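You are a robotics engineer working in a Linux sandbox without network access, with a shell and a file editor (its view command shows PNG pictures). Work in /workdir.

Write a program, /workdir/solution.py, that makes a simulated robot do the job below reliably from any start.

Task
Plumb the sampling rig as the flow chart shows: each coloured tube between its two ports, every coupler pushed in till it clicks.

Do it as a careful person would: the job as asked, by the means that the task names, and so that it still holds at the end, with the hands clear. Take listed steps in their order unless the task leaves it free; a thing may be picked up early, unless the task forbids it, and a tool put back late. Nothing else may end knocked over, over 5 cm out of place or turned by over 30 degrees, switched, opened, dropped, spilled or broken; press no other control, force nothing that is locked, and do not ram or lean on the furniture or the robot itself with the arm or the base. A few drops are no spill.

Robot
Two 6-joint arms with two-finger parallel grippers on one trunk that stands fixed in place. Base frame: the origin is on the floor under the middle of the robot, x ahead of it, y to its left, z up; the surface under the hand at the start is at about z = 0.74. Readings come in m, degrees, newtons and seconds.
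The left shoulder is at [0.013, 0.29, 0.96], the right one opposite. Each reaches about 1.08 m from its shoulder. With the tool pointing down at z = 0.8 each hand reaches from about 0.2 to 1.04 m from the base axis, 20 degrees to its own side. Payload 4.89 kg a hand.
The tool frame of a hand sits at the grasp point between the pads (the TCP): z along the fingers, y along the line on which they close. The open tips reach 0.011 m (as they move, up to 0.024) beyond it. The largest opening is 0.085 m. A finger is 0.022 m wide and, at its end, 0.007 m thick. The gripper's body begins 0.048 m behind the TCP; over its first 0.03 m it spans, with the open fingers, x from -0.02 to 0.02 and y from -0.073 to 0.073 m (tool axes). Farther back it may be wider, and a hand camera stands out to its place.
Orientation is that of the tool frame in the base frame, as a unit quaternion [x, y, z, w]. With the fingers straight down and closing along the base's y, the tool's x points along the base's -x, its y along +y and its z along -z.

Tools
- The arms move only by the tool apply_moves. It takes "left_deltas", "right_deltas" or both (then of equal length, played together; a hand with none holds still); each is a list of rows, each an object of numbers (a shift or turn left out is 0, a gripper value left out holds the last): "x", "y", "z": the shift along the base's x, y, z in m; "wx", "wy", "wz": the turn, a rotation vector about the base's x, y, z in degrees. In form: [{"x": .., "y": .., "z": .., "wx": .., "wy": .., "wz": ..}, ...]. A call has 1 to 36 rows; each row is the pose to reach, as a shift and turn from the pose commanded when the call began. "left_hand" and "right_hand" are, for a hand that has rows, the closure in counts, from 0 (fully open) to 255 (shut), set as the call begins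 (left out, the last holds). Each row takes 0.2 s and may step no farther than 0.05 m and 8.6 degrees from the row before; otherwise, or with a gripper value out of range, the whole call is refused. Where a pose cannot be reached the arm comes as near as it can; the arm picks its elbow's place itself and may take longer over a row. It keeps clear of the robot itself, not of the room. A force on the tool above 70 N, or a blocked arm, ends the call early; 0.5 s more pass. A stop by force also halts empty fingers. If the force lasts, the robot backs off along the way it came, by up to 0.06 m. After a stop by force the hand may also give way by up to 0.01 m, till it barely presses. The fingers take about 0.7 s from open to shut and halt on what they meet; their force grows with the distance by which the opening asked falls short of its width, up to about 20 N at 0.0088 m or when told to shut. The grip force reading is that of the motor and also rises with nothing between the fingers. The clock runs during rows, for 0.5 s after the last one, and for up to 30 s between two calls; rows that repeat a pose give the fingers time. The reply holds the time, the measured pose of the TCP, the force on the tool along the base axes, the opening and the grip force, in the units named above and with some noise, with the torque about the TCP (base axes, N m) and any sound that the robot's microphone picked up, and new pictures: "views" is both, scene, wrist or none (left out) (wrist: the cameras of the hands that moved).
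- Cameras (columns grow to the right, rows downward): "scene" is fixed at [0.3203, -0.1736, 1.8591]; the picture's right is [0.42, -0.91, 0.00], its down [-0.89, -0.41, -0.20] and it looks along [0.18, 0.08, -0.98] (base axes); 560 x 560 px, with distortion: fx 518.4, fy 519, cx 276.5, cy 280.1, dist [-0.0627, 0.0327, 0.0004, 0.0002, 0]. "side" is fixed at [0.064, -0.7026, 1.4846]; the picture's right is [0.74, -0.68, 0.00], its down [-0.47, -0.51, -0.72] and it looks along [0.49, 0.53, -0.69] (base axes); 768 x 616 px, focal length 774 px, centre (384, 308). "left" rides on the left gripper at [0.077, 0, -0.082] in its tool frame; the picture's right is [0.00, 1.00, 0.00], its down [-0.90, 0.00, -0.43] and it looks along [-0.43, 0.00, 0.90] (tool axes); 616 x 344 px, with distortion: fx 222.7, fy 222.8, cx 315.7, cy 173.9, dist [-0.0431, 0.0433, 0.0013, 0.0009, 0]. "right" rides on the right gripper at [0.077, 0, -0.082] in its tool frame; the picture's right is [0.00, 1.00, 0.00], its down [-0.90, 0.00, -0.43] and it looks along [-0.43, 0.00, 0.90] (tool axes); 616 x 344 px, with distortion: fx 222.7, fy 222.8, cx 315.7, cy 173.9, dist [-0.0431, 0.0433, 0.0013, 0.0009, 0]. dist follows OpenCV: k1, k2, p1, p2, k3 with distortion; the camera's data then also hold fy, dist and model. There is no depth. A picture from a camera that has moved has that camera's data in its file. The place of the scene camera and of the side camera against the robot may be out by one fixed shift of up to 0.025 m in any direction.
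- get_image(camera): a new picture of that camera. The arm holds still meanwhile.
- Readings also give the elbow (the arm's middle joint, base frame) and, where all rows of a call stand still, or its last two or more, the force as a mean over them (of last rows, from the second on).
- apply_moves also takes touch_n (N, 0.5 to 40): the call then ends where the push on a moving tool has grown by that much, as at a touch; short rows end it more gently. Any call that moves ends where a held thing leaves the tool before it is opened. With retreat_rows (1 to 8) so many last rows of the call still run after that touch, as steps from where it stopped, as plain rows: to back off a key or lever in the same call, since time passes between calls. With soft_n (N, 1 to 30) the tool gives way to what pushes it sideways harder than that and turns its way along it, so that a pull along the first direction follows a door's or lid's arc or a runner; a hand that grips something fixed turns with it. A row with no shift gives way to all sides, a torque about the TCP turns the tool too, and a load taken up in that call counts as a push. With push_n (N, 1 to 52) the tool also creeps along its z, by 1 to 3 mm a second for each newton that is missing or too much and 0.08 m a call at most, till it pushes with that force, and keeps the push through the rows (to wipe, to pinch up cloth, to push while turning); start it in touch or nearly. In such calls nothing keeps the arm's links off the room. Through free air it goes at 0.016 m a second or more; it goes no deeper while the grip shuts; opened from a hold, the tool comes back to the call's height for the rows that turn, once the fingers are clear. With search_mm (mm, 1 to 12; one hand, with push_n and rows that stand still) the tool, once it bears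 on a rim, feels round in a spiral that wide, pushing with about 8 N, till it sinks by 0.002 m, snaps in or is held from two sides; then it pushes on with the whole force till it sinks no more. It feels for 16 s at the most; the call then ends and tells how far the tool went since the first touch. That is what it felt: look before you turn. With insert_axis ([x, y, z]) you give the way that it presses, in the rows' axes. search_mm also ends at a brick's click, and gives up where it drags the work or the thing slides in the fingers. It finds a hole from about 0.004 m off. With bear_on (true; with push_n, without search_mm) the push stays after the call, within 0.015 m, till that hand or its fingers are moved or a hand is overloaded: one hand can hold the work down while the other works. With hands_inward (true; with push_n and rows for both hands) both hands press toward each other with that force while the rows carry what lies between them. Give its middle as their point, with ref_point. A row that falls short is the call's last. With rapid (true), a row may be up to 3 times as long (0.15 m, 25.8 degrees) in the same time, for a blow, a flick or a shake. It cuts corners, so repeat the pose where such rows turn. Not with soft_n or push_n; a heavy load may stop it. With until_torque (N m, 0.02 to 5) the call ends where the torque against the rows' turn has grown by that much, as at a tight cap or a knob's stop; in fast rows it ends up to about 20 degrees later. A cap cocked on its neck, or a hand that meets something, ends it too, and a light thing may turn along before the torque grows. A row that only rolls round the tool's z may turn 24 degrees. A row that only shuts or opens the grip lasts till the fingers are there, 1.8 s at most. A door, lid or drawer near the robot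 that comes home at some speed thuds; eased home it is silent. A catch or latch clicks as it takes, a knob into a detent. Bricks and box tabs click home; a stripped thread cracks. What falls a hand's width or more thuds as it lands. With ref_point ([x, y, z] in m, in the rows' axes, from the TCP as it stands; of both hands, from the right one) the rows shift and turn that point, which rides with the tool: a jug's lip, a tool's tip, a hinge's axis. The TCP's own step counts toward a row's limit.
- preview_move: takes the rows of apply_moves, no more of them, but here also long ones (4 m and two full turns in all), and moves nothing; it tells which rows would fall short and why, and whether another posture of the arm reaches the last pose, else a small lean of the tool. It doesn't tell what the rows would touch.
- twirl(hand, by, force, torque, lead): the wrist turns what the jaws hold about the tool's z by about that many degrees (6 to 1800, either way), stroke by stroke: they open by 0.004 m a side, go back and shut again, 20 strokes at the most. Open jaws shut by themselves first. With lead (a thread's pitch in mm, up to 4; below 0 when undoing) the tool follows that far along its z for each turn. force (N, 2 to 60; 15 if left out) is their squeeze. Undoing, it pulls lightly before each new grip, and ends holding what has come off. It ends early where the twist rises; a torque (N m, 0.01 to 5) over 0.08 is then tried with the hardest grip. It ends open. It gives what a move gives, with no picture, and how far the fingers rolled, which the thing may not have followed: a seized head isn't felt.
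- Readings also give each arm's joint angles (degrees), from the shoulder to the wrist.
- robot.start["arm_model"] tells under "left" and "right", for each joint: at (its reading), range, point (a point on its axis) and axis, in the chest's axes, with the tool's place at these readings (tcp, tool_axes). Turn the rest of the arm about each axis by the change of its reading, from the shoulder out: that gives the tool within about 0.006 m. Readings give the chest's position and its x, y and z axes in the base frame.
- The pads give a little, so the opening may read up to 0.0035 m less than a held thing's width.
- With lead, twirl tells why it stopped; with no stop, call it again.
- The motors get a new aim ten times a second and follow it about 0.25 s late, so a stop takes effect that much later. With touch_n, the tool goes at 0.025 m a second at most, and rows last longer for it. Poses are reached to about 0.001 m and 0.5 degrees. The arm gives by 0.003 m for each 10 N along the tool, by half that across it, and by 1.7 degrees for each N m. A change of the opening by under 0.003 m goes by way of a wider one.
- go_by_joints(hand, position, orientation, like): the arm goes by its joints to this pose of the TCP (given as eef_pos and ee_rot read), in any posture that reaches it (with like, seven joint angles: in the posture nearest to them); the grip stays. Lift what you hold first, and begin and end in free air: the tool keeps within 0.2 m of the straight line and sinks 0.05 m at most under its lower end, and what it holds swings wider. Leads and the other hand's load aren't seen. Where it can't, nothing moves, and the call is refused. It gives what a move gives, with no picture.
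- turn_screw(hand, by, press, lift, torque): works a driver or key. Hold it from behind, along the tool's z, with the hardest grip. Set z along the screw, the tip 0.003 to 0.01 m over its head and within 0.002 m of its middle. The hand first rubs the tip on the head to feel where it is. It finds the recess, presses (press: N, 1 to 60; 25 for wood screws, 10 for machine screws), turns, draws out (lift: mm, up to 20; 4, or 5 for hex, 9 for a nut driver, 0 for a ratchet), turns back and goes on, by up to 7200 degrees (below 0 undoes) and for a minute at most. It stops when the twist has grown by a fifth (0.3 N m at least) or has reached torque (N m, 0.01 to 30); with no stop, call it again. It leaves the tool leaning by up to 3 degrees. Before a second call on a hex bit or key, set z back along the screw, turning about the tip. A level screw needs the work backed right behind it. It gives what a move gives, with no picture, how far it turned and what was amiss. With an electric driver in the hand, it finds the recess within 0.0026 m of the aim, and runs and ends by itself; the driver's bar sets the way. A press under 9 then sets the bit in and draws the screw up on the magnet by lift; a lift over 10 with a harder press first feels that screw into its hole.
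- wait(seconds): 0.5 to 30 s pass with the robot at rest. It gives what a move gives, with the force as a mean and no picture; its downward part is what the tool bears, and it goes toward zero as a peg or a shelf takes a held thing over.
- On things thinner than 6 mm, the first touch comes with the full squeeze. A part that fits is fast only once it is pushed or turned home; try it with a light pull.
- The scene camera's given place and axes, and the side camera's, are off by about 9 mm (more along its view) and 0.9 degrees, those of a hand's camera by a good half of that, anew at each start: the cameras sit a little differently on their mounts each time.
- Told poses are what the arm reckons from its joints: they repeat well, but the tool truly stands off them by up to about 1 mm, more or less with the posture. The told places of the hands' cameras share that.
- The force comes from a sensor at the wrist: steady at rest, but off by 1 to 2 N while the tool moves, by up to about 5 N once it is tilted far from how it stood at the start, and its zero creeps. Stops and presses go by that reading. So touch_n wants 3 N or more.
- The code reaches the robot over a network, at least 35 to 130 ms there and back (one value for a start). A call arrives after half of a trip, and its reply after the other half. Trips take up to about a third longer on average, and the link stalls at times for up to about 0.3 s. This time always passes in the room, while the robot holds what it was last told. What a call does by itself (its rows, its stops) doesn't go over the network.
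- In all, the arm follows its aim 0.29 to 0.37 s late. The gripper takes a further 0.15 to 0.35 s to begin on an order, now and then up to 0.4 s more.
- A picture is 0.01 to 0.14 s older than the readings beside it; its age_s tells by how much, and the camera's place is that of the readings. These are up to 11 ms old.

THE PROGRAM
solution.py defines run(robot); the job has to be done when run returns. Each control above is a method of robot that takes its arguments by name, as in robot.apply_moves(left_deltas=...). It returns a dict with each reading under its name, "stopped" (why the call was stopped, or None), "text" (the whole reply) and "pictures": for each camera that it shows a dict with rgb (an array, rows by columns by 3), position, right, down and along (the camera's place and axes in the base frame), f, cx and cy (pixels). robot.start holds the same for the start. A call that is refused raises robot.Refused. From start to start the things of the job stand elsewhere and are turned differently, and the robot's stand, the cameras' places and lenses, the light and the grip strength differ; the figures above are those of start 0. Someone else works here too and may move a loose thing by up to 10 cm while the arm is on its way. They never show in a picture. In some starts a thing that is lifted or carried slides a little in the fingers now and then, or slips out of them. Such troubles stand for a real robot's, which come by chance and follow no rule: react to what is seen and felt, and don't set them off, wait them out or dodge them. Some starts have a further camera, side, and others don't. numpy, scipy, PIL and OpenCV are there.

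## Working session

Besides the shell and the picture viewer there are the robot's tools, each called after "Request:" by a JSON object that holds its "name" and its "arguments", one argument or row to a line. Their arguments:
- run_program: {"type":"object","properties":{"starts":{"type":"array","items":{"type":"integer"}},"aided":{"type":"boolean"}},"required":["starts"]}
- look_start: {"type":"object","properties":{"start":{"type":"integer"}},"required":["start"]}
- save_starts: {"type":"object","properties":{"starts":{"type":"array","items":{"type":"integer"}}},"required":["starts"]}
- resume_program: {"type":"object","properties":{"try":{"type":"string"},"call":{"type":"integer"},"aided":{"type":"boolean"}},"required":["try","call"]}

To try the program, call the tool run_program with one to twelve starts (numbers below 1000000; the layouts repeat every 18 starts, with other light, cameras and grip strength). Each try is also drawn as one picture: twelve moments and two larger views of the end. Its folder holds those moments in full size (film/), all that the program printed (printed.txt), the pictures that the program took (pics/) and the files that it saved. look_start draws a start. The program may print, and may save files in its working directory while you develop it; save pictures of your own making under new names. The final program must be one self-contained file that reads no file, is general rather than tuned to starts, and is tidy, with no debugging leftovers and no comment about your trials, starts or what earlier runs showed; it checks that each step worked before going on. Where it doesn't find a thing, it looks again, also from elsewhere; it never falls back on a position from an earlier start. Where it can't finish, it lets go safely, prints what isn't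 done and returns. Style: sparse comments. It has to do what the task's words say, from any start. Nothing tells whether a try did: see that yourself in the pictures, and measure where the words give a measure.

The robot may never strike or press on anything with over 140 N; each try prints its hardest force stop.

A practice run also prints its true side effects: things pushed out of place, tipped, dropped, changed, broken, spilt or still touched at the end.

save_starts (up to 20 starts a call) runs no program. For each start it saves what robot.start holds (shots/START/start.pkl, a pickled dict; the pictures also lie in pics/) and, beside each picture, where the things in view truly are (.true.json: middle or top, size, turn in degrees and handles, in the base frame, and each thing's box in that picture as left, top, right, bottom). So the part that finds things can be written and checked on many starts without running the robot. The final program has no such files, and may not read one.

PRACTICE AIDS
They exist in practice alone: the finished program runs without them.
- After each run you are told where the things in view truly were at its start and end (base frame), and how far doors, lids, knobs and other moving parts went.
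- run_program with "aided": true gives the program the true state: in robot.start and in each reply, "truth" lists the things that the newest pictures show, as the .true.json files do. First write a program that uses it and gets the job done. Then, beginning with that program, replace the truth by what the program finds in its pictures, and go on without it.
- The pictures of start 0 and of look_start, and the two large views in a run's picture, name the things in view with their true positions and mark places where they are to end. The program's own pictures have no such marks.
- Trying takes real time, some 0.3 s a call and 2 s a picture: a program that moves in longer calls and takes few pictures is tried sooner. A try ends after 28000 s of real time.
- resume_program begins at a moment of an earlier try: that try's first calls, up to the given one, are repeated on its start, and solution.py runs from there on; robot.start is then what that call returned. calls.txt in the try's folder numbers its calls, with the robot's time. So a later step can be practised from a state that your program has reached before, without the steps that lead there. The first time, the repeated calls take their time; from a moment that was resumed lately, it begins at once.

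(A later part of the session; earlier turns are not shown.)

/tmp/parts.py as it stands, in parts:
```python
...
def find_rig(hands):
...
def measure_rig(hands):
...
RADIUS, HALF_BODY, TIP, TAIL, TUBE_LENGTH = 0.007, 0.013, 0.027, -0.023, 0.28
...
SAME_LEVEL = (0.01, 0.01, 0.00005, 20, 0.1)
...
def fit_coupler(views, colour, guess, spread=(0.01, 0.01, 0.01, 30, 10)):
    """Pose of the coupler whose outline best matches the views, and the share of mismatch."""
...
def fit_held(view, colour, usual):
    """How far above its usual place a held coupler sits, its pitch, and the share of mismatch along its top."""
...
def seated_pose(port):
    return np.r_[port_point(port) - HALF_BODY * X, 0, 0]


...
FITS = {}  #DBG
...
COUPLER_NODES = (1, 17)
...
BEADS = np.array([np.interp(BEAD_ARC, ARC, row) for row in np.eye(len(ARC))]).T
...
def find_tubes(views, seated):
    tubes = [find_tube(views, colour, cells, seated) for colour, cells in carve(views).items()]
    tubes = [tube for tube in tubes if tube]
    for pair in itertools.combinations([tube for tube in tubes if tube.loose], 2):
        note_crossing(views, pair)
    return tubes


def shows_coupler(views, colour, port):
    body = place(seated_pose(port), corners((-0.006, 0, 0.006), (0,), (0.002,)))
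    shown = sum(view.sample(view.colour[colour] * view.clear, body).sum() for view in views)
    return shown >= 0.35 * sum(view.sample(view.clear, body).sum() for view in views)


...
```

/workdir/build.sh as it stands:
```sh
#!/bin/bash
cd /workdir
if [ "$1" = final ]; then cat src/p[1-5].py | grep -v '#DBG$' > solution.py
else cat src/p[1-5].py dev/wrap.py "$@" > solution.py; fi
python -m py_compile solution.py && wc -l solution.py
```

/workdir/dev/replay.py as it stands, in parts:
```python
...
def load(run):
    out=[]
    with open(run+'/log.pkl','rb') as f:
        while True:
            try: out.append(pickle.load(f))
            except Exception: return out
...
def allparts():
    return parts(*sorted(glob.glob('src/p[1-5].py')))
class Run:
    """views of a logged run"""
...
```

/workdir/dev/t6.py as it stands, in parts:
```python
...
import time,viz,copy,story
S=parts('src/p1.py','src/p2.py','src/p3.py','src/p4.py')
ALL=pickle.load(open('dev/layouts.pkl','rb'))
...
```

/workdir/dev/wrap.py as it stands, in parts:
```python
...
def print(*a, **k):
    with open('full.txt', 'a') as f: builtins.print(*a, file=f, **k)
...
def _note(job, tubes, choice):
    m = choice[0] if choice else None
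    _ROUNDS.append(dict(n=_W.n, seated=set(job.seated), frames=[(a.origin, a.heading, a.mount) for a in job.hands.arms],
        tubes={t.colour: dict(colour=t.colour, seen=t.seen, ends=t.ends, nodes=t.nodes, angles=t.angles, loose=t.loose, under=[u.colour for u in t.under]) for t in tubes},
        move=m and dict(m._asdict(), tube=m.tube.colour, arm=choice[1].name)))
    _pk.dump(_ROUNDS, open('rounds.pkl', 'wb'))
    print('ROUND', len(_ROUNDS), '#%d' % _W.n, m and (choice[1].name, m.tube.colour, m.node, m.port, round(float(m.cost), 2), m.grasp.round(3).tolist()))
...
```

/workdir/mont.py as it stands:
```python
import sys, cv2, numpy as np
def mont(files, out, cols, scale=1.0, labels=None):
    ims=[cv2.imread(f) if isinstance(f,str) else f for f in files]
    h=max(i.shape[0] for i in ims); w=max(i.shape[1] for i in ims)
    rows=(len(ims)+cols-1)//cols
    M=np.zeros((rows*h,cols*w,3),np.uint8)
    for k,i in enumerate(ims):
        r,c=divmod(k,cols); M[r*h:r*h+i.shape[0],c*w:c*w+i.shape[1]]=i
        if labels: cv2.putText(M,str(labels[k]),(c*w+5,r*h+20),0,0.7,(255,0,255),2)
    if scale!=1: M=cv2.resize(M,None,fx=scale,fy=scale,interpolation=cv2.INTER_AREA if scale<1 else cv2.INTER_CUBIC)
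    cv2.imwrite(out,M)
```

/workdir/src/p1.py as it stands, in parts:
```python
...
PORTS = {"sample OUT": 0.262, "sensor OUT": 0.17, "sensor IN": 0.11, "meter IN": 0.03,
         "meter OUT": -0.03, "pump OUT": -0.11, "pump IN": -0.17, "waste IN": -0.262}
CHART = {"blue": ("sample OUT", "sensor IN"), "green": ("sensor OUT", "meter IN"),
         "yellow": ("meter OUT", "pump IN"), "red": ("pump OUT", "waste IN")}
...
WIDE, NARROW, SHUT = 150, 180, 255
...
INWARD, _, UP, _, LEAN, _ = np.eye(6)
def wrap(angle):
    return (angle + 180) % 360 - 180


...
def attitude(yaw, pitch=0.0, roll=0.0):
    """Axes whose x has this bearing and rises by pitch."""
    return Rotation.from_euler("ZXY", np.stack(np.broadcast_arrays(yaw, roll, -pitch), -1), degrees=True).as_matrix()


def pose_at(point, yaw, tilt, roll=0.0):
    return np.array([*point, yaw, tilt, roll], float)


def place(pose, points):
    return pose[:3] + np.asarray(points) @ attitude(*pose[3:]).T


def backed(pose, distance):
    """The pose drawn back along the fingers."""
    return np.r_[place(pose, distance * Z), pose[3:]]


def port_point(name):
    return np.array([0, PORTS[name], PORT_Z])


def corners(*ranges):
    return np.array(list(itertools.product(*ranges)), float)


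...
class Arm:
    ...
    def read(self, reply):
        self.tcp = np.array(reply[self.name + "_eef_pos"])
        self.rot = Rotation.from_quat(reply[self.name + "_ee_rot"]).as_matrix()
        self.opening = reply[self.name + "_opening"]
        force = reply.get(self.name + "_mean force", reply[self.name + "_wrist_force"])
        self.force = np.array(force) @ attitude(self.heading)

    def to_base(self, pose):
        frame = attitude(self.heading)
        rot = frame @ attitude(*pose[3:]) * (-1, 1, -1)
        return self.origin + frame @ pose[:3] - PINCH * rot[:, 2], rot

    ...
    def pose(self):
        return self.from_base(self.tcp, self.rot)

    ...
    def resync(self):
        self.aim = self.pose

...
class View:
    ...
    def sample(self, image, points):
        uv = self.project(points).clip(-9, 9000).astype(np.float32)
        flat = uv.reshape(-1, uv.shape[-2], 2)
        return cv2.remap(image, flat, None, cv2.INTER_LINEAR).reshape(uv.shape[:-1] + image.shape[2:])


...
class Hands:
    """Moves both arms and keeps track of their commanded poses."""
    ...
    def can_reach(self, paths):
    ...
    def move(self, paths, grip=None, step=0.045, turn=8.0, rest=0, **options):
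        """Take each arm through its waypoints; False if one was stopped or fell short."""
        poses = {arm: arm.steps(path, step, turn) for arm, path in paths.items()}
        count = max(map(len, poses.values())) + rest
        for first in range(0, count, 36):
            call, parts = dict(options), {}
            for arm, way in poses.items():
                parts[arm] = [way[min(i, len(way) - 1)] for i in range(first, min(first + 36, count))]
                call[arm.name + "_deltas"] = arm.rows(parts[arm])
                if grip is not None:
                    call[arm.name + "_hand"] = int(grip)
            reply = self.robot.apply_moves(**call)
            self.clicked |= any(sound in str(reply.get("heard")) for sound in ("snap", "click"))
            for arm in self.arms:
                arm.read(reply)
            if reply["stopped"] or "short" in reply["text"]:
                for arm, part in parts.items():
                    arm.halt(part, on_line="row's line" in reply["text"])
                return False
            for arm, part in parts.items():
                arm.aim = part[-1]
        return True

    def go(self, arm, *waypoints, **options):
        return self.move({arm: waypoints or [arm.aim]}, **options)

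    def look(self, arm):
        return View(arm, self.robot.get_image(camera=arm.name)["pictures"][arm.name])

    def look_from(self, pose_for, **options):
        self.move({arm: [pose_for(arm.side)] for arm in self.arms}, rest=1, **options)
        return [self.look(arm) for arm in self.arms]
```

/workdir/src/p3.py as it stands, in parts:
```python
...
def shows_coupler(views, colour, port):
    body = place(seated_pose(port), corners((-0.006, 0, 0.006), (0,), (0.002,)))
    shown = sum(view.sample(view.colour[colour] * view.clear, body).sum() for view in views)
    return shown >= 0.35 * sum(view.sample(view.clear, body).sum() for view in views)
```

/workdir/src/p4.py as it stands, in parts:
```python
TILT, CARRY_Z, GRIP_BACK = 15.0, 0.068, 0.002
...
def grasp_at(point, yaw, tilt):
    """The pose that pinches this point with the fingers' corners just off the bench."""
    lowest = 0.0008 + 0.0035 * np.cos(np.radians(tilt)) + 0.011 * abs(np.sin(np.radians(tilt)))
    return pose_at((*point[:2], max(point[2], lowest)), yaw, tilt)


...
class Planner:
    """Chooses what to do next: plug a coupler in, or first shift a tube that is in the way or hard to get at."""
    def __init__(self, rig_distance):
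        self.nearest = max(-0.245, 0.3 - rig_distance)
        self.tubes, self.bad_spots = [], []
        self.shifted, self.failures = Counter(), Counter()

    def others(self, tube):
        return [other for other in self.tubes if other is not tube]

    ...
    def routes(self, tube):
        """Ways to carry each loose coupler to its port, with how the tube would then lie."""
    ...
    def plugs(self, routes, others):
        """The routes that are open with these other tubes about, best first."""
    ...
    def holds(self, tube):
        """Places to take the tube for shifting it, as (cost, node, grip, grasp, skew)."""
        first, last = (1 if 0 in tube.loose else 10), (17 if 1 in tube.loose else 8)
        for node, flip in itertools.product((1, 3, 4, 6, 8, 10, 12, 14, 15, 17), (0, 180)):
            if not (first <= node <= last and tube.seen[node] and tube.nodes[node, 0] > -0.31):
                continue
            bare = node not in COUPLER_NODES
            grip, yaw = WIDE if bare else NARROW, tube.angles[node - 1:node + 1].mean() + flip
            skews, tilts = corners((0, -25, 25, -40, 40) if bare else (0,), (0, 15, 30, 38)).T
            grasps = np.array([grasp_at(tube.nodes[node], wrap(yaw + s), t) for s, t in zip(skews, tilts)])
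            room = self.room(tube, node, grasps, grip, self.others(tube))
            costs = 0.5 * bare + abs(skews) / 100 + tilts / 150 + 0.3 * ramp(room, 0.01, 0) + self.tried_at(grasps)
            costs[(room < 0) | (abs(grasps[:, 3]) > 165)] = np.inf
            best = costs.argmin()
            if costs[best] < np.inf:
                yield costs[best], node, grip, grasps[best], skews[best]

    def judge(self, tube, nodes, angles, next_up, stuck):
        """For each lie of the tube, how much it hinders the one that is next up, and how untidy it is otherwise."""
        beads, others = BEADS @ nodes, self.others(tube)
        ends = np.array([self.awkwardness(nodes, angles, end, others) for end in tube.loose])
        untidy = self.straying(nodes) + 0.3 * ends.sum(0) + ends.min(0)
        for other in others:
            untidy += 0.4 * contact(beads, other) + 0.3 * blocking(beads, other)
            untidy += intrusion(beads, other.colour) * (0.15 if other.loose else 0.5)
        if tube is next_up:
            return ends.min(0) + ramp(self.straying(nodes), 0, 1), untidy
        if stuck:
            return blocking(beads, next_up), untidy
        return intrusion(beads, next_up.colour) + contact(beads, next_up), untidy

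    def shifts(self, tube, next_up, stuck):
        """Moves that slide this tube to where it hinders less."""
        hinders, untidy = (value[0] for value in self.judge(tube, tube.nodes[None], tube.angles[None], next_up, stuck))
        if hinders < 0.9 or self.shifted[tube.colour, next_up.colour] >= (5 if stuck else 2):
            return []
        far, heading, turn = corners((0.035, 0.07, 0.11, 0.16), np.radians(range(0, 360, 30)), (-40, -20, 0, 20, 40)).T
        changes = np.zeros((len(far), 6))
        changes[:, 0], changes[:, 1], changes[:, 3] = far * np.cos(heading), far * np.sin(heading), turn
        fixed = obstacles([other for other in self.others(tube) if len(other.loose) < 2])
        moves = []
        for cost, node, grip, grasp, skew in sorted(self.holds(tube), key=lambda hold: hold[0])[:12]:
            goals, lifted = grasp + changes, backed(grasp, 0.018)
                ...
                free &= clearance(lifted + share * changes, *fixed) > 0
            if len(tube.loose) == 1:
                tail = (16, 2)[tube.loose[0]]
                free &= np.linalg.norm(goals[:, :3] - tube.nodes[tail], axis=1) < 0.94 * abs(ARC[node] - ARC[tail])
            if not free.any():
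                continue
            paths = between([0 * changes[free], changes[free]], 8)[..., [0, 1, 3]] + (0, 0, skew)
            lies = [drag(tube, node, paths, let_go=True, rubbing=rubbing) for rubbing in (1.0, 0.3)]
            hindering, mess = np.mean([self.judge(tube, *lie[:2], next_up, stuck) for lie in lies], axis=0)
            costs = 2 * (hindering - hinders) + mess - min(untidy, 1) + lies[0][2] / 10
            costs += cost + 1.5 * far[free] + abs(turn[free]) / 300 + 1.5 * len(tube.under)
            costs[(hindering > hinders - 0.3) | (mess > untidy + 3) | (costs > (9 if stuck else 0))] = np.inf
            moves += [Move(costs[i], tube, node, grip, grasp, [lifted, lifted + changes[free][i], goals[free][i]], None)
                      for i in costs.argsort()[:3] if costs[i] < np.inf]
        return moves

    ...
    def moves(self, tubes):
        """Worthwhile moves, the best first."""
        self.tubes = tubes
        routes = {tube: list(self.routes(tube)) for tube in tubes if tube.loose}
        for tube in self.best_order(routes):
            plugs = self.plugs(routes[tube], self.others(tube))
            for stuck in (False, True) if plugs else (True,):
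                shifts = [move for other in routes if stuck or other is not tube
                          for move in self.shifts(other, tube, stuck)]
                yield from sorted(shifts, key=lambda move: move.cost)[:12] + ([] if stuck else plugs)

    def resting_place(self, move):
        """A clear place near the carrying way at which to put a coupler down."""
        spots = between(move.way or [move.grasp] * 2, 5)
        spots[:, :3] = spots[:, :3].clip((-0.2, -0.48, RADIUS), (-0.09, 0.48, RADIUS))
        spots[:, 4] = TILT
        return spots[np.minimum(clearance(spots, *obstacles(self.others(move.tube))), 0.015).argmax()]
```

```bash
cd /workdir && python - <<'E'
import re
s=open('src/p4.py').read()
s=s.replace("""        self.tubes, self.bad_spots = [], []
        self.shifted, self.failures = Counter(), Counter()
""","""        self.tubes, self.next_up, self.bad_spots = [], None, []
        self.shifted, self.failures = Counter(), Counter()

    def note(self, move, done):
        if not done:
            self.failures[move.tube.colour] += 1
            self.bad_spots.append(move.grasp)
        elif not move.port:
            self.shifted[move.tube.colour, self.next_up.colour] += 1
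""")
s=s.replace("def judge(self, tube, nodes, angles, next_up, stuck):","def judge(self, tube, nodes, angles, stuck):")
s=s.replace("beads, others = BEADS @ nodes, self.others(tube)","beads, others, next_up = BEADS @ nodes, self.others(tube), self.next_up")
s=s.replace("def shifts(self, tube, next_up, stuck):","def shifts(self, tube, stuck):")
s=s.replace("tube.angles[None], next_up, stuck))","tube.angles[None], stuck))")
s=s.replace("self.shifted[tube.colour, next_up.colour] >=","self.shifted[tube.colour, self.next_up.colour] >=")
s=s.replace("*lie[:2], next_up, stuck)","*lie[:2], stuck)")
s=s.replace("""            plugs = self.plugs(routes[tube], self.others(tube))
            for stuck in (False, True) if plugs else (True,):
                shifts = [move for other in routes if stuck or other is not tube
                          for move in self.shifts(other, tube, stuck)]
""","""            self.next_up, plugs = tube, self.plugs(routes[tube], self.others(tube))
            for stuck in (False, True) if plugs else (True,):
                shifts = [move for other in routes if stuck or other is not tube for move in self.shifts(other, stuck)]
""")
s=s.replace("""            grasps = np.array([grasp_at(tube.nodes[node], wrap(yaw + s), t) for s, t in zip(skews, tilts)])
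""","""            point = tube.nodes[node] * (1, 1, not bare)
            grasps = np.array([grasp_at(point, wrap(yaw + skew), tilt) for skew, tilt in zip(skews, tilts)])
""")
open('src/p4.py','w').write(s)
s=open('src/p1.py').read()
s=s.replace("""            reply = self.robot.apply_moves(**call)
""","""            try:
                reply = self.robot.apply_moves(**call)
            except self.robot.Refused:
                return False
""")
open('src/p1.py','w').write(s)
E
cat > src/p5.py <<'E'


SURVEY = ((-0.065, 0.19, 0.23, -19), (-0.18, 0.26, 0.24, 0), (-0.05, 0.46, 0.25, -19))
SECOND_LOOK = ((-0.17, 0.44, 0.2, 0), (-0.04, 0.33, 0.18, -6), (-0.13, 0.17, 0.18, 4))
FINGERS_AT_FACE = -0.0115


class Job:
    def __init__(self, hands):
        self.hands, self.views, self.seated = hands, [], set()
        self.planner = Planner(hands.arms[0].origin[0])

    def survey(self, thorough):
        self.views = []
        for poses in (SURVEY, SECOND_LOOK):
            for x, y, z, tilt in poses:
                self.views += self.hands.look_from(lambda side: pose_at((x, side * y, z), 0, tilt), grip=NARROW)
            was = set(self.seated)  #DBG
            self.seated &= {port for colour in CHART for port in CHART[colour] if shows_coupler(self.views, colour, port)}
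            if was != self.seated: print("  UNSEATED", was - self.seated)  #DBG
            tubes = find_tubes(self.views, self.seated)
            if sum(tube.seen.all() for tube in tubes) == len(CHART) and not thorough:
                break
            print("  second look", FITS)  #DBG
        return tubes

    def choose(self, tubes):
        """The best move that a hand can reach, that hand and the other one."""
        arms = self.hands.arms
        for move in self.planner.moves(tubes):
            middle = arms[0].to_base(np.mean([move.grasp, *move.way[-1:]], axis=0))[0]
            way = [backed(move.grasp, 0.17), move.grasp, *move.way]
            if move.port:
                way.append(pose_at(port_point(move.port), 0, TILT))
            for arm, idle in sorted(itertools.permutations(arms), key=lambda pair: -pair[0].side * middle[1]):
                if self.hands.can_reach({arm: way + [backed(way[-1], 0.15)], idle: [idle.parked]}):
                    return move, arm, idle
        return None

    def look_again(self, arm, move):
        """The grasp as corrected from close by, or None if the tube is no longer there."""
        view, tube = self.hands.look(arm), move.tube
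        if move.node in COUPLER_NODES:
            before = tube.ends[COUPLER_NODES.index(move.node)]
            now, error = fit_coupler([view], tube.colour, before, spread=SAME_LEVEL)
            print("  close", ((now - before) * [1e3, 1e3, 1e3, 1, 1]).round(1), round(error, 3))  #DBG
            if error > 0.08 or np.linalg.norm(now[:3] - before[:3]) > 0.007 or abs(now[3] - before[3]) > 15:
                return None
            return move.grasp + np.r_[(now - before)[:4], 0, 0] * bool(move.way)
        span = np.linspace(-0.009, 0.009, 19)
        section = place(pose_at(tube.nodes[move.node], tube.angles[move.node], 0), corners((0,), span, span))
        section = section[section[:, 2] > 0.002]
        close, *far = (seen.sample(seen.colour[tube.colour], section) for seen in [view] + self.views)
        agreement = close * sum(far)
        if agreement.max() < 0.8:
            return None
        middle = np.average(section, axis=0, weights=agreement ** 3)
        print("  bare", ((middle - tube.nodes[move.node]) * 1e3).round(1), middle[2].round(4), agreement.max().round(1))  #DBG
        return np.r_[middle[:2], move.grasp[2:]]

    def pick(self, arm, grasp, bare):
        hands = self.hands
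        arm.resync()
        hands.go(arm, grasp - 0.002 * bare * UP, step=0.005, touch_n=5)
        print("  down", ((arm.pose - grasp) * [1e3, 1e3, 1e3, 1, 1, 1]).round(1), arm.force.round(1), end="")  #DBG
        if arm.pose[2] > grasp[2] + 0.003:
            return False
        if bare:
            arm.resync()
            hands.go(arm, arm.aim + 0.0015 * UP)
        hands.go(arm, grip=SHUT, rest=2)
        print(" shut", arm.opening, arm.force.round(1))  #DBG
        return 0.001 < arm.opening < 0.008 if bare else 0.0125 < arm.opening < 0.016

    def line_up(self, arm, colour, port):
        """The pose that puts the held coupler's tip at the port's rim, or None if it has slid too far in the fingers."""
        level = arm.pose - TILT * LEAN
        rise, pitch, error = fit_held(self.hands.look(arm), colour, np.r_[place(level, GRIP_BACK * X), level[3:]])
        print("  held", round(rise * 1e3, 1), round(pitch, 1), round(error, 3), arm.opening)  #DBG
        if error > 0.2 or abs(rise) > 0.0045 or abs(pitch) > 12:
            if self.planner.failures[colour] % 3 < 2 or arm.opening < 0.01:
                return None
            rise = pitch = 0
        rise, pitch = rise * (abs(rise) > 0.001), np.clip(pitch, -12, 5) * (abs(pitch) > 4)
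        return pose_at(port_point(port) - (TIP + GRIP_BACK) * X - rise * Z, 0, TILT - pitch)

    def holds_against(self, arm, pull):
        """Whether the coupler stays put as the hand is drawn back by this much."""
        self.hands.go(arm, arm.pose, rest=1)
        seat = arm.pose
        kept = self.hands.go(arm, seat - pull * INWARD, step=0.001, rest=2)
        print("  pull", ((arm.pose - seat)[0] * 1e3).round(1), arm.force.round(1))  #DBG
        return kept and seat[0] - arm.pose[0] < 0.001 and self.hands.go(arm, seat)

    def push_home(self, arm):
        hands = self.hands
        for further in (0.008, 0.003, 0.002):
            if hands.clicked or arm.force[0] < -22 or arm.pose[0] > FINGERS_AT_FACE:
                break
            if not hands.go(arm, np.r_[arm.aim[0] + further, arm.pose[1:]], step=0.001, rest=2):
                return False
            print("  home", (arm.pose[0] * 1e3).round(1), arm.force.round(1), hands.clicked)  #DBG
        return self.holds_against(arm, 0.002 if hands.clicked else 0.006)

    def plug(self, arm, colour, port):
        hands = self.hands
        ready = pose_at(port_point(port) - (TIP + GRIP_BACK + 0.02) * X, 0, TILT)
        for _ in range(2):
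            if not hands.go(arm, ready, step=0.015, rest=2):
                return False
            arm.resync()
            at_rim = self.line_up(arm, colour, port)
            if at_rim is None:
                return False
            hands.clicked = False
            if hands.go(arm, at_rim - 0.006 * INWARD, step=0.005, touch_n=7):
                hands.go(arm, at_rim + 0.017 * INWARD, step=0.0015, touch_n=7)
            print("  push", ((arm.pose - at_rim) * [1e3, 1e3, 1e3, 1, 1, 1]).round(1), arm.force.round(1))  #DBG
            if arm.opening < 0.005:
                return False
            if arm.pose[0] - at_rim[0] < 0.006:
                hands.go(arm, rest=2, push_n=16, search_mm=5, insert_axis=attitude(arm.heading)[:, 0].tolist())
                print("  SEARCH", ((arm.pose - at_rim) * [1e3, 1e3, 1e3, 1, 1, 1]).round(1), arm.force.round(1))  #DBG
            if self.push_home(arm):
                return True
            hands.go(arm, np.r_[ready[0], arm.pose[1:]], step=0.003)
        return False

    def carry(self, arm, move):
        self.hands.clicked = False
        if not move.way:
            return self.push_home(arm) or self.plug(arm, move.tube.colour, move.port)
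        arrived = self.hands.go(arm, *move.way, step=0.02, turn=7)
        return arrived and (not move.port or self.plug(arm, move.tube.colour, move.port))

    def set_down(self, arm, move):
        spot = self.planner.resting_place(move) if move.port else np.r_[arm.aim[:2], move.grasp[2], arm.aim[3:]]
        clear = np.r_[min(arm.aim[0], -0.06), arm.aim[1:]]
        self.hands.go(arm, clear, np.r_[spot[:2], clear[2], spot[3:]], step=0.02, turn=7)
        self.hands.go(arm, spot, step=0.005, touch_n=4)
        print("  SET DOWN", spot.round(3), arm.pose.round(3))  #DBG

    def let_go(self, arm, grip):
        self.hands.go(arm, grip=grip, rest=1)
        self.hands.go(arm, backed(arm.aim, 0.03), step=0.015)
        self.hands.go(arm, backed(arm.aim, max(0.0, 0.19 - arm.aim[2])))

    def perform(self, move, arm, idle):
        hands = self.hands
        near = (hands.move({arm: [backed(move.grasp, 0.17)], idle: [idle.parked]}, grip=move.grip)
                and hands.go(arm, backed(move.grasp, 0.04), step=0.03, rest=1))
        grasp = self.look_again(arm, move) if near else None
        taken = grasp is not None and self.pick(arm, grasp, move.node not in COUPLER_NODES)
        done = taken and self.carry(arm, move)
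        if taken and not done and arm.opening > 0.001:
            self.set_down(arm, move)
        self.let_go(arm, move.grip)
        if not done: print("  FAILED")  #DBG
        return done

    def work(self):
        fruitless = 0
        for _ in range(45):
            tubes = self.survey(thorough=fruitless > 0)
            choice = self.choose(tubes)
            _note(self, tubes, choice)  #DBG
            fruitless = 0 if choice else fruitless + 1
            if len(self.seated) == len(PORTS) or fruitless > 2:
                return
            if choice:
                self.planner.note(choice[0], self.perform(*choice))
            elif fruitless == 2:
                self.planner = Planner(self.hands.arms[0].origin[0])


def run(robot):
    hands = Hands(robot)
    if not (find_rig(hands) and measure_rig(hands)):
        print("Not done: the rig and its ports were not found, so no tube is plugged in.")
        return
    job = Job(hands)
    job.work()
    left_open = [f"{colour} tube to {port}" for colour in CHART for port in CHART[colour] if port not in job.seated]
    print("Not done: " + ", ".join(left_open) if left_open else "All four tubes are plugged in.")
E
./build.sh
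cat > dev/t11.py <<'E'
from replay import *
S=allparts()
for run in sorted(glob.glob(sys.argv[1])):
    R=Run(S,run); lo=[];hi=[]
    for k in range(len(R.R)):
        V=R.survey(k)
        for c in S.CHART:
            for p in S.CHART[c]:
                body=S.place(S.seated_pose(p), S.corners((-0.006, 0, 0.006), (0,), (0.002,)))
                sh=sum(v.sample(v.colour[c]*v.clear,body).sum() for v in V); n=sum(v.sample(v.clear,body).sum() for v in V)
                (lo if p in R.R[k]['seated'] else hi).append((round(float(sh/max(n,1e-6)),2),round(float(n),1),k,p))
    print(run,min(lo),max(hi))
E
python dev/t11.py 'runs/007*'; python -c "
import json;d=json.load(open('shots/0/pics/000_scene.true.json'));
for x in (d if isinstance(d,list) else d['things']): print(str(x)[:200])" | head -20
```

```text
1099 solution.py
runs/007_start1 (1.0, 6.0, 7, 'waste IN') (0.09, 15.0, 7, 'sensor IN')
runs/007_start11 (0.99, 15.0, 11, 'meter IN') (0.06, 15.0, 11, 'sensor IN')
runs/007_start12 (1.0, 6.0, 4, 'waste IN') (0.27, 24.0, 6, 'sensor IN')
runs/007_start13 (1.0, 6.5, 4, 'sample OUT') (0.07, 12.7, 2, 'sensor IN')
runs/007_start16 (1.0, 6.0, 2, 'sample OUT') (0.03, 12.0, 0, 'pump IN')
runs/007_start3 (1.0, 14.5, 10, 'sample OUT') (0.11, 22.5, 1, 'sensor IN')
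runs/007_start7 (1.0, 6.0, 8, 'waste IN') (0.06, 15.0, 0, 'meter IN')
runs/007_start8 (1.0, 7.0, 5, 'sample OUT') (0.07, 12.0, 0, 'sensor IN')
{'name': 'blue tube', 'centre': [0.449, 0.186, 0.743], 'corners': [[0.42, 0.323, 0.747], [0.491, 0.053, 0.747], [0.491, 0.053, 0.747], [0.42, 0.323, 0.747]], 'top_z': 0.747, 'box': [80, 244, 205, 267]
{'name': 'blue tube coupler', 'centre': [0.414, 0.346, 0.747], 'size': [0.014, 0.014, 0.05], 'yaw': 20.0, 'tilt': 90, 'foot_top_z': [0.74, 0.754], 'box': [58, 240, 81, 249]}
{'name': 'blue tube coupler', 'centre': [0.497, 0.03, 0.747], 'size': [0.014, 0.014, 0.05], 'yaw': 18.0, 'tilt': 90, 'foot_top_z': [0.74, 0.754], 'box': [204, 263, 228, 272]}
{'name': 'green tube', 'centre': [0.556, -0.013, 0.743], 'corners': [[0.56, 0.127, 0.747], [0.566, -0.153, 0.747], [0.566, -0.153, 0.747], [0.56, 0.127, 0.747]], 'top_z': 0.747, 'box': [190, 224, 308,
{'name': 'green tube coupler', 'centre': [0.559, 0.15, 0.747], 'size': [0.014, 0.014, 0.05], 'yaw': 5.0, 'tilt': 90, 'foot_top_z': [0.74, 0.754], 'box': [168, 215, 191, 226]}
{'name': 'green tube coupler', 'centre': [0.566, -0.176, 0.747], 'size': [0.014, 0.014, 0.05], 'yaw': 5.0, 'tilt': 90, 'foot_top_z': [0.74, 0.754], 'box': [307, 271, 330, 283]}
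{'name': 'yellow tube', 'centre': [0.644, -0.382, 0.743], 'corners': [[0.629, -0.521, 0.747], [0.629, -0.521, 0.747], [0.646, -0.241, 0.747], [0.646, -0.241, 0.747]], 'top_z': 0.747, 'box': [362, 256,
{'name': 'yellow tube coupler', 'centre': [0.648, -0.219, 0.747], 'size': [0.014, 0.014, 0.05], 'yaw': 0.0, 'tilt': 90, 'foot_top_z': [0.74, 0.754], 'box': [341, 245, 363, 258]}
{'name': 'yellow tube coupler', 'centre': [0.628, -0.544, 0.747], 'size': [0.014, 0.014, 0.05], 'yaw': 0.0, 'tilt': 90, 'foot_top_z': [0.74, 0.754]}
{'name': 'red tube', 'centre': [0.496, -0.385, 0.743], 'corners': [[0.486, -0.245, 0.747], [0.493, -0.525, 0.747], [0.493, -0.525, 0.747], [0.486, -0.245, 0.747]], 'top_z': 0.747, 'box': [334, 324, 46
{'name': 'red tube coupler', 'centre': [0.485, -0.222, 0.747], 'size': [0.014, 0.014, 0.05], 'yaw': 5.0, 'tilt': 90, 'foot_top_z': [0.74, 0.754], 'box': [312, 315, 335, 327]}
{'name': 'red tube coupler', 'centre': [0.494, -0.548, 0.747], 'size': [0.014, 0.014, 0.05], 'yaw': 6.0, 'tilt': 90, 'foot_top_z': [0.74, 0.754], 'box': [459, 374, 482, 386]}
```

```bash
cd /workdir && python - <<'E'
s=open('src/p5.py').read()
s=s.replace("""                self.planner.note(choice[0], self.perform(*choice))
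""","""                move, done = choice[0], self.perform(*choice)
                self.planner.note(move, done)
                if done and move.port:
                    self.seated.add(move.port)
""")
open('src/p5.py','w').write(s)
s=open('src/p3.py').read()
s=s.replace("shown >= 0.35 * sum","shown >= 0.5 * sum")
open('src/p3.py','w').write(s)
E
./build.sh
```

```text
1102 solution.py
```

Request:
{"name": "run_program", "arguments": {
  "starts": [2,3,5,6,9,10,11,13,14,15,16,17]
}}

```text
start 2: the program ran to its end; ended at 371 s after 246 calls; force stops 0; side effects: none; picture: runs/008_start2/film.png
truly, at the start (base frame, m): blue tube middle [0.338, 0.236, 0.743]; blue tube coupler middle [0.357, 0.398, 0.747], turned 1.0 degrees; blue tube coupler middle [0.332, 0.073, 0.747], turned -1.0 degrees; green tube middle [0.518, 0.222, 0.743]; green tube coupler middle [0.526, 0.385, 0.747], turned 3.0 degrees; green tube coupler middle [0.523, 0.059, 0.747], turned 3.0 degrees; yellow tube middle [0.453, -0.161, 0.743]; yellow tube coupler middle [0.449, 0.003, 0.747], turned 0.0 degrees; yellow tube coupler middle [0.469, -0.323, 0.747], turned 19.0 degrees; red tube middle [0.393, -0.277, 0.743]; red tube coupler middle [0.332, -0.125, 0.747], turned 21.0 degrees; red tube coupler middle [0.443, -0.432, 0.747], turned 23.0 degrees
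truly, at the end (base frame, m): blue tube middle [0.481, 0.187, 0.778]; blue tube coupler middle [0.563, 0.262, 0.785], turned -97.0 degrees; blue tube coupler middle [0.564, 0.11, 0.785], turned -27.0 degrees; green tube middle [0.479, 0.101, 0.774]; green tube coupler middle [0.564, 0.17, 0.785], turned -111.0 degrees; green tube coupler middle [0.563, 0.03, 0.785], turned -90.0 degrees; yellow tube middle [0.479, -0.1, 0.776]; yellow tube coupler middle [0.564, -0.03, 0.785], turned -127.0 degrees; yellow tube coupler middle [0.563, -0.17, 0.785], turned 44.0 degrees; red tube middle [0.48, -0.185, 0.779]; red tube coupler middle [0.563, -0.11, 0.785], turned 170.0 degrees; red tube coupler middle [0.564, -0.262, 0.785], turned 19.0 degrees
All four tubes are plugged in. rounds 9 failed 0 cpu 48

start 3: the program ran to its end; ended at 553 s after 361 calls; force stops 0; side effects: none; picture: runs/008_start3/film.png
truly, at the start (base frame, m): blue tube middle [0.564, 0.252, 0.743]; blue tube coupler middle [0.534, 0.413, 0.747], turned 18.0 degrees; blue tube coupler middle [0.606, 0.095, 0.747], turned 16.0 degrees; green tube middle [0.556, 0.141, 0.745]; green tube coupler middle [0.588, 0.301, 0.747], turned -99.0 degrees; green tube coupler middle [0.543, -0.021, 0.747], turned 8.0 degrees; yellow tube middle [0.621, -0.343, 0.743]; yellow tube coupler middle [0.596, -0.182, 0.747], turned 10.0 degrees; yellow tube coupler middle [0.628, -0.506, 0.747], turned 4.0 degrees; red tube middle [0.595, -0.394, 0.745]; red tube coupler middle [0.657, -0.243, 0.747], turned -114.0 degrees; red tube coupler middle [0.526, -0.542, 0.747], turned -12.0 degrees; flow chart middle [0.936, -0.172, 0.873], turned -98.0 degrees
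truly, at the end (base frame, m): blue tube middle [0.581, 0.137, 0.778]; blue tube coupler middle [0.663, 0.212, 0.785], turned 120.0 degrees; blue tube coupler middle [0.664, 0.06, 0.785], turned -89.0 degrees; green tube middle [0.579, 0.051, 0.775]; green tube coupler middle [0.662, 0.12, 0.785], turned -134.0 degrees; green tube coupler middle [0.664, -0.02, 0.785], turned 38.0 degrees; yellow tube middle [0.579, -0.149, 0.778]; yellow tube coupler middle [0.664, -0.08, 0.784], turned 15.0 degrees; yellow tube coupler middle [0.663, -0.219, 0.785], turned 66.0 degrees; red tube middle [0.581, -0.235, 0.778]; red tube coupler middle [0.663, -0.16, 0.785], turned 90.0 degrees; red tube coupler middle [0.662, -0.312, 0.785], turned -120.0 degrees
All four tubes are plugged in. rounds 15 failed 0 cpu 89

start 5: the program ran to its end; ended at 473 s after 285 calls; force stops 0; side effects: none; picture: runs/008_start5/film.png
truly, at the start (base frame, m): blue tube middle [0.332, 0.308, 0.743]; blue tube coupler middle [0.368, 0.467, 0.747], turned -6.0 degrees; blue tube coupler middle [0.307, 0.147, 0.747], turned -7.0 degrees; green tube middle [0.477, 0.287, 0.743]; green tube coupler middle [0.432, 0.444, 0.747], turned 22.0 degrees; green tube coupler middle [0.535, 0.135, 0.747], turned 22.0 degrees; yellow tube middle [0.56, -0.219, 0.743]; yellow tube coupler middle [0.553, -0.056, 0.747], turned 9.0 degrees; yellow tube coupler middle [0.561, -0.383, 0.747], turned 13.0 degrees; red tube middle [0.383, -0.037, 0.743]; red tube coupler middle [0.401, 0.125, 0.747], turned -5.0 degrees; red tube coupler middle [0.353, -0.197, 0.747], turned -4.0 degrees; flow chart middle [0.782, -0.003, 0.873], turned -100.0 degrees
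truly, at the end (base frame, m): blue tube middle [0.481, 0.237, 0.778]; blue tube coupler middle [0.563, 0.312, 0.785], turned -88.0 degrees; blue tube coupler middle [0.563, 0.16, 0.785], turned -121.0 degrees; green tube middle [0.479, 0.15, 0.775]; green tube coupler middle [0.563, 0.22, 0.785], turned -95.0 degrees; green tube coupler middle [0.563, 0.08, 0.785], turned -116.0 degrees; yellow tube middle [0.48, -0.049, 0.775]; yellow tube coupler middle [0.564, 0.02, 0.785], turned -104.0 degrees; yellow tube coupler middle [0.564, -0.12, 0.785], turned -18.0 degrees; red tube middle [0.48, -0.136, 0.777]; red tube coupler middle [0.563, -0.06, 0.785], turned -44.0 degrees; red tube coupler middle [0.563, -0.212, 0.785], turned 77.0 degrees
All four tubes are plugged in. rounds 11 failed 0 cpu 66

start 6: the program ran to its end; ended at 417 s after 266 calls; force stops 0; side effects: none; picture: runs/008_start6/film.png
truly, at the start (base frame, m): blue tube middle [0.435, 0.299, 0.743]; blue tube coupler middle [0.505, 0.447, 0.747], turned -18.0 degrees; blue tube coupler middle [0.378, 0.146, 0.747], turned -19.0 degrees; green tube middle [0.497, 0.151, 0.743]; green tube coupler middle [0.55, 0.306, 0.747], turned -13.0 degrees; green tube coupler middle [0.457, -0.007, 0.747], turned -13.0 degrees; yellow tube middle [0.467, -0.323, 0.743]; yellow tube coupler middle [0.499, -0.163, 0.747], turned -10.0 degrees; yellow tube coupler middle [0.422, -0.48, 0.747], turned -10.0 degrees; red tube middle [0.348, -0.238, 0.743]; red tube coupler middle [0.341, -0.075, 0.747], turned 3.0 degrees; red tube coupler middle [0.341, -0.401, 0.747], turned 4.0 degrees; flow chart middle [0.809, 0.021, 0.873], turned -101.0 degrees
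truly, at the end (base frame, m): blue tube middle [0.481, 0.136, 0.777]; blue tube coupler middle [0.563, 0.212, 0.785], turned -95.0 degrees; blue tube coupler middle [0.563, 0.06, 0.785], turned 22.0 degrees; green tube middle [0.479, 0.049, 0.774]; green tube coupler middle [0.563, 0.12, 0.785], turned -90.0 degrees; green tube coupler middle [0.563, -0.02, 0.785], turned 141.0 degrees; yellow tube middle [0.479, -0.15, 0.775]; yellow tube coupler middle [0.564, -0.08, 0.785], turned -136.0 degrees; yellow tube coupler middle [0.562, -0.22, 0.785], turned -96.0 degrees; red tube middle [0.481, -0.236, 0.778]; red tube coupler middle [0.564, -0.16, 0.785], turned 116.0 degrees; red tube coupler middle [0.564, -0.312, 0.785], turned -17.0 degrees
All four tubes are plugged in. rounds 10 failed 0 cpu 57

start 9: the program ran to its end; ended at 440 s after 286 calls; force stops 0; side effects: none; picture: runs/008_start9/film.png
truly, at the start (base frame, m): blue tube middle [0.431, 0.315, 0.745]; blue tube coupler middle [0.436, 0.478, 0.747], turned 5.0 degrees; blue tube coupler middle [0.454, 0.155, 0.747], turned -1.0 degrees; green tube middle [0.422, 0.247, 0.743]; green tube coupler middle [0.482, 0.398, 0.747], turned -15.0 degrees; green tube coupler middle [0.391, 0.088, 0.747], turned -1.0 degrees; yellow tube middle [0.471, -0.278, 0.743]; yellow tube coupler middle [0.435, -0.119, 0.747], turned 14.0 degrees; yellow tube coupler middle [0.493, -0.44, 0.747], turned 14.0 degrees; red tube middle [0.357, -0.226, 0.743]; red tube coupler middle [0.314, -0.068, 0.747], turned 17.0 degrees; red tube coupler middle [0.388, -0.386, 0.747], turned 17.0 degrees; flow chart middle [0.819, 0.008, 0.873], turned -80.0 degrees
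truly, at the end (base frame, m): blue tube middle [0.432, 0.186, 0.775]; blue tube coupler middle [0.514, 0.262, 0.785], turned -110.0 degrees; blue tube coupler middle [0.513, 0.11, 0.785], turned 72.0 degrees; green tube middle [0.429, 0.101, 0.777]; green tube coupler middle [0.513, 0.17, 0.785], turned -87.0 degrees; green tube coupler middle [0.514, 0.03, 0.785], turned 169.0 degrees; yellow tube middle [0.429, -0.1, 0.774]; yellow tube coupler middle [0.512, -0.03, 0.785], turned 96.0 degrees; yellow tube coupler middle [0.514, -0.17, 0.785], turned 99.0 degrees; red tube middle [0.43, -0.185, 0.776]; red tube coupler middle [0.514, -0.11, 0.784], turned 8.0 degrees; red tube coupler middle [0.513, -0.262, 0.784], turned -145.0 degrees
All four tubes are plugged in. rounds 11 failed 0 cpu 63

start 10: the program ran to its end; ended at 554 s after 365 calls; force stops 0; side effects: none; picture: runs/008_start10/film.png
truly, at the start (base frame, m): blue tube middle [0.338, 0.27, 0.743]; blue tube coupler middle [0.338, 0.433, 0.747], turned 7.0 degrees; blue tube coupler middle [0.35, 0.107, 0.747], turned 6.0 degrees; green tube middle [0.481, 0.212, 0.743]; green tube coupler middle [0.475, 0.376, 0.747], turned 8.0 degrees; green tube coupler middle [0.501, 0.051, 0.747], turned 8.0 degrees; yellow tube middle [0.417, -0.251, 0.743]; yellow tube coupler middle [0.468, -0.097, 0.747], turned -16.0 degrees; yellow tube coupler middle [0.353, -0.402, 0.747], turned -16.0 degrees; red tube middle [0.389, -0.208, 0.745]; red tube coupler middle [0.34, -0.052, 0.747], turned 27.0 degrees; red tube coupler middle [0.443, -0.362, 0.747], turned -63.0 degrees; flow chart middle [0.764, -0.03, 0.873], turned -78.0 degrees; sealed tubing carton middle [0.925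, 0.43, 0.77], turned -83.0 degrees
truly, at the end (base frame, m): blue tube middle [0.431, 0.186, 0.778]; blue tube coupler middle [0.514, 0.262, 0.785], turned -59.0 degrees; blue tube coupler middle [0.513, 0.11, 0.785], turned -85.0 degrees; green tube middle [0.429, 0.102, 0.774]; green tube coupler middle [0.513, 0.17, 0.785], turned 157.0 degrees; green tube coupler middle [0.513, 0.03, 0.785], turned -89.0 degrees; yellow tube middle [0.429, -0.099, 0.778]; yellow tube coupler middle [0.514, -0.03, 0.785], turned 175.0 degrees; yellow tube coupler middle [0.514, -0.17, 0.785], turned 179.0 degrees; red tube middle [0.432, -0.192, 0.775]; red tube coupler middle [0.513, -0.11, 0.785], turned -60.0 degrees; red tube coupler middle [0.514, -0.262, 0.785], turned 64.0 degrees
All four tubes are plugged in. rounds 15 failed 0 cpu 83

start 11: the program ran to its end; ended at 437 s after 287 calls; force stops 0; side effects: none; picture: runs/008_start11/film.png
truly, at the start (base frame, m): blue tube middle [0.294, 0.193, 0.743]; blue tube coupler middle [0.298, 0.356, 0.747], turned 6.0 degrees; blue tube coupler middle [0.304, 0.03, 0.747], turned 5.0 degrees; green tube middle [0.456, 0.09, 0.743]; green tube coupler middle [0.441, 0.252, 0.747], turned 12.0 degrees; green tube coupler middle [0.485, -0.071, 0.747], turned 11.0 degrees; yellow tube middle [0.547, -0.126, 0.743]; yellow tube coupler middle [0.55, 0.037, 0.747], turned 0.0 degrees; yellow tube coupler middle [0.532, -0.288, 0.747], turned 0.0 degrees; red tube middle [0.336, -0.161, 0.743]; red tube coupler middle [0.35, 0.002, 0.747], turned -4.0 degrees; red tube coupler middle [0.308, -0.322, 0.747], turned -3.0 degrees
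truly, at the end (base frame, m): blue tube middle [0.481, 0.186, 0.778]; blue tube coupler middle [0.564, 0.262, 0.785], turned -107.0 degrees; blue tube coupler middle [0.563, 0.11, 0.785], turned 109.0 degrees; green tube middle [0.479, 0.098, 0.774]; green tube coupler middle [0.564, 0.17, 0.785], turned -89.0 degrees; green tube coupler middle [0.563, 0.03, 0.785], turned -95.0 degrees; yellow tube middle [0.479, -0.1, 0.775]; yellow tube coupler middle [0.563, -0.03, 0.785], turned -81.0 degrees; yellow tube coupler middle [0.564, -0.17, 0.785], turned -79.0 degrees; red tube middle [0.48, -0.186, 0.778]; red tube coupler middle [0.563, -0.11, 0.785], turned -142.0 degrees; red tube coupler middle [0.564, -0.262, 0.785], turned -69.0 degrees
All four tubes are plugged in. rounds 11 failed 0 cpu 65

start 13: the program ran to its end; ended at 465 s after 304 calls; force stops 0; side effects: none; picture: runs/008_start13/film.png
truly, at the start (base frame, m): blue tube middle [0.406, 0.057, 0.743]; blue tube coupler middle [0.416, 0.219, 0.747], turned 4.0 degrees; blue tube coupler middle [0.409, -0.106, 0.747], turned 2.0 degrees; green tube middle [0.61, 0.147, 0.743]; green tube coupler middle [0.571, 0.305, 0.747], turned 20.0 degrees; green tube coupler middle [0.662, -0.008, 0.747], turned 20.0 degrees; yellow tube middle [0.639, -0.28, 0.743]; yellow tube coupler middle [0.575, -0.13, 0.747], turned 27.0 degrees; yellow tube coupler middle [0.691, -0.435, 0.747], turned 25.0 degrees; red tube middle [0.568, -0.359, 0.744]; red tube coupler middle [0.621, -0.205, 0.752], turned 33.0 degrees; red tube coupler middle [0.505, -0.51, 0.747], turned -12.0 degrees
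truly, at the end (base frame, m): blue tube middle [0.581, 0.137, 0.777]; blue tube coupler middle [0.663, 0.212, 0.785], turned 151.0 degrees; blue tube coupler middle [0.663, 0.06, 0.785], turned -88.0 degrees; green tube middle [0.579, 0.05, 0.774]; green tube coupler middle [0.663, 0.12, 0.784], turned 24.0 degrees; green tube coupler middle [0.663, -0.02, 0.785], turned -88.0 degrees; yellow tube middle [0.579, -0.149, 0.773]; yellow tube coupler middle [0.663, -0.08, 0.785], turned -80.0 degrees; yellow tube coupler middle [0.663, -0.22, 0.785], turned -93.0 degrees; red tube middle [0.581, -0.236, 0.775]; red tube coupler middle [0.663, -0.16, 0.784], turned 90.0 degrees; red tube coupler middle [0.663, -0.312, 0.785], turned 90.0 degrees
All four tubes are plugged in. rounds 12 failed 0 cpu 72

start 14: the program ran to its end; ended at 372 s after 246 calls; force stops 0; side effects: none; picture: runs/008_start14/film.png
truly, at the start (base frame, m): blue tube middle [0.483, 0.315, 0.743]; blue tube coupler middle [0.497, 0.477, 0.747], turned 3.0 degrees; blue tube coupler middle [0.483, 0.152, 0.747], turned 1.0 degrees; green tube middle [0.581, 0.233, 0.743]; green tube coupler middle [0.535, 0.39, 0.747], turned 22.0 degrees; green tube coupler middle [0.639, 0.081, 0.747], turned 22.0 degrees; yellow tube middle [0.64, -0.265, 0.743]; yellow tube coupler middle [0.589, -0.11, 0.747], turned 19.0 degrees; yellow tube coupler middle [0.678, -0.424, 0.747], turned 19.0 degrees; red tube middle [0.444, -0.23, 0.743]; red tube coupler middle [0.417, -0.069, 0.747], turned 11.0 degrees; red tube coupler middle [0.458, -0.392, 0.747], turned 11.0 degrees; flow chart middle [0.9, 0.047, 0.873], turned -107.0 degrees
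truly, at the end (base frame, m): blue tube middle [0.581, 0.187, 0.777]; blue tube coupler middle [0.663, 0.262, 0.785], turned -62.0 degrees; blue tube coupler middle [0.663, 0.11, 0.785], turned -59.0 degrees; green tube middle [0.579, 0.102, 0.774]; green tube coupler middle [0.663, 0.17, 0.785], turned 129.0 degrees; green tube coupler middle [0.663, 0.03, 0.785], turned -90.0 degrees; yellow tube middle [0.579, -0.1, 0.776]; yellow tube coupler middle [0.663, -0.03, 0.785], turned -138.0 degrees; yellow tube coupler middle [0.663, -0.17, 0.785], turned -81.0 degrees; red tube middle [0.581, -0.186, 0.779]; red tube coupler middle [0.664, -0.11, 0.785], turned -91.0 degrees; red tube coupler middle [0.664, -0.262, 0.785], turned -73.0 degrees
All four tubes are plugged in. rounds 9 failed 0 cpu 50

start 15: the program ran to its end; ended at 413 s after 265 calls; force stops 0; side effects: none; picture: runs/008_start15/film.png
truly, at the start (base frame, m): blue tube middle [0.462, 0.219, 0.743]; blue tube coupler middle [0.497, 0.378, 0.747], turned -5.0 degrees; blue tube coupler middle [0.44, 0.057, 0.747], turned -7.0 degrees; green tube middle [0.587, 0.294, 0.743]; green tube coupler middle [0.639, 0.449, 0.747], turned -12.0 degrees; green tube coupler middle [0.548, 0.136, 0.747], turned -12.0 degrees; yellow tube middle [0.624, -0.123, 0.743]; yellow tube coupler middle [0.614, 0.04, 0.747], turned 5.0 degrees; yellow tube coupler middle [0.62, -0.286, 0.747], turned 5.0 degrees; red tube middle [0.436, -0.237, 0.743]; red tube coupler middle [0.426, -0.074, 0.747], turned 5.0 degrees; red tube coupler middle [0.433, -0.4, 0.747], turned 5.0 degrees
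truly, at the end (base frame, m): blue tube middle [0.581, 0.187, 0.778]; blue tube coupler middle [0.664, 0.262, 0.785], turned -95.0 degrees; blue tube coupler middle [0.664, 0.11, 0.785], turned -40.0 degrees; green tube middle [0.579, 0.1, 0.775]; green tube coupler middle [0.663, 0.17, 0.785], turned 46.0 degrees; green tube coupler middle [0.663, 0.03, 0.785], turned -78.0 degrees; yellow tube middle [0.579, -0.1, 0.776]; yellow tube coupler middle [0.663, -0.03, 0.785], turned -88.0 degrees; yellow tube coupler middle [0.663, -0.17, 0.785], turned 77.0 degrees; red tube middle [0.58, -0.186, 0.779]; red tube coupler middle [0.663, -0.11, 0.785], turned -108.0 degrees; red tube coupler middle [0.663, -0.262, 0.785], turned -76.0 degrees
All four tubes are plugged in. rounds 10 failed 0 cpu 60

start 16: the program ran to its end; ended at 398 s after 265 calls; force stops 0; side effects: none; picture: runs/008_start16/film.png
truly, at the start (base frame, m): blue tube middle [0.481, 0.246, 0.743]; blue tube coupler middle [0.469, 0.409, 0.747], turned 11.0 degrees; blue tube coupler middle [0.506, 0.085, 0.747], turned 10.0 degrees; green tube middle [0.434, 0.164, 0.743]; green tube coupler middle [0.429, 0.327, 0.747], turned 8.0 degrees; green tube coupler middle [0.452, 0.002, 0.747], turned 8.0 degrees; yellow tube middle [0.569, -0.144, 0.743]; yellow tube coupler middle [0.515, 0.01, 0.747], turned 20.0 degrees; yellow tube coupler middle [0.61, -0.302, 0.747], turned 20.0 degrees; red tube middle [0.442, -0.245, 0.743]; red tube coupler middle [0.418, -0.083, 0.747], turned 10.0 degrees; red tube coupler middle [0.452, -0.408, 0.747], turned 10.0 degrees; flow chart middle [0.896, -0.153, 0.873], turned -97.0 degrees
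truly, at the end (base frame, m): blue tube middle [0.531, 0.137, 0.775]; blue tube coupler middle [0.613, 0.212, 0.785], turned -87.0 degrees; blue tube coupler middle [0.613, 0.06, 0.785], turned -52.0 degrees; green tube middle [0.529, 0.051, 0.778]; green tube coupler middle [0.613, 0.12, 0.785], turned -102.0 degrees; green tube coupler middle [0.613, -0.02, 0.785], turned -31.0 degrees; yellow tube middle [0.529, -0.15, 0.776]; yellow tube coupler middle [0.613, -0.08, 0.785], turned -123.0 degrees; yellow tube coupler middle [0.614, -0.22, 0.785], turned -93.0 degrees; red tube middle [0.53, -0.235, 0.778]; red tube coupler middle [0.613, -0.16, 0.785], turned -174.0 degrees; red tube coupler middle [0.613, -0.312, 0.785], turned -84.0 degrees
All four tubes are plugged in. rounds 10 failed 0 cpu 54

start 17: the program ran to its end; ended at 441 s after 284 calls; force stops 0; side effects: none; picture: runs/008_start17/film.png
truly, at the start (base frame, m): blue tube middle [0.39, 0.266, 0.743]; blue tube coupler middle [0.398, 0.429, 0.747], turned 5.0 degrees; blue tube coupler middle [0.395, 0.103, 0.747], turned 3.0 degrees; green tube middle [0.563, 0.23, 0.743]; green tube coupler middle [0.606, 0.387, 0.747], turned -9.0 degrees; green tube coupler middle [0.534, 0.069, 0.747], turned -9.0 degrees; yellow tube middle [0.462, -0.144, 0.743]; yellow tube coupler middle [0.494, 0.017, 0.747], turned 3.0 degrees; yellow tube coupler middle [0.448, -0.306, 0.747], turned 10.0 degrees; red tube middle [0.492, -0.118, 0.745]; red tube coupler middle [0.42, 0.026, 0.747], turned -57.0 degrees; red tube coupler middle [0.523, -0.276, 0.747], turned 16.0 degrees; flow chart middle [0.905, 0.022, 0.873], turned -86.0 degrees
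truly, at the end (base frame, m): blue tube middle [0.531, 0.236, 0.777]; blue tube coupler middle [0.614, 0.312, 0.785], turned 175.0 degrees; blue tube coupler middle [0.613, 0.16, 0.785], turned -90.0 degrees; green tube middle [0.529, 0.149, 0.773]; green tube coupler middle [0.613, 0.22, 0.785], turned -89.0 degrees; green tube coupler middle [0.613, 0.08, 0.785], turned -54.0 degrees; yellow tube middle [0.528, -0.049, 0.78]; yellow tube coupler middle [0.614, 0.02, 0.785], turned -117.0 degrees; yellow tube coupler middle [0.613, -0.12, 0.785], turned 11.0 degrees; red tube middle [0.529, -0.137, 0.78]; red tube coupler middle [0.612, -0.06, 0.785], turned -90.0 degrees; red tube coupler middle [0.613, -0.212, 0.785], turned -90.0 degrees
All four tubes are plugged in. rounds 11 failed 0 cpu 66
```

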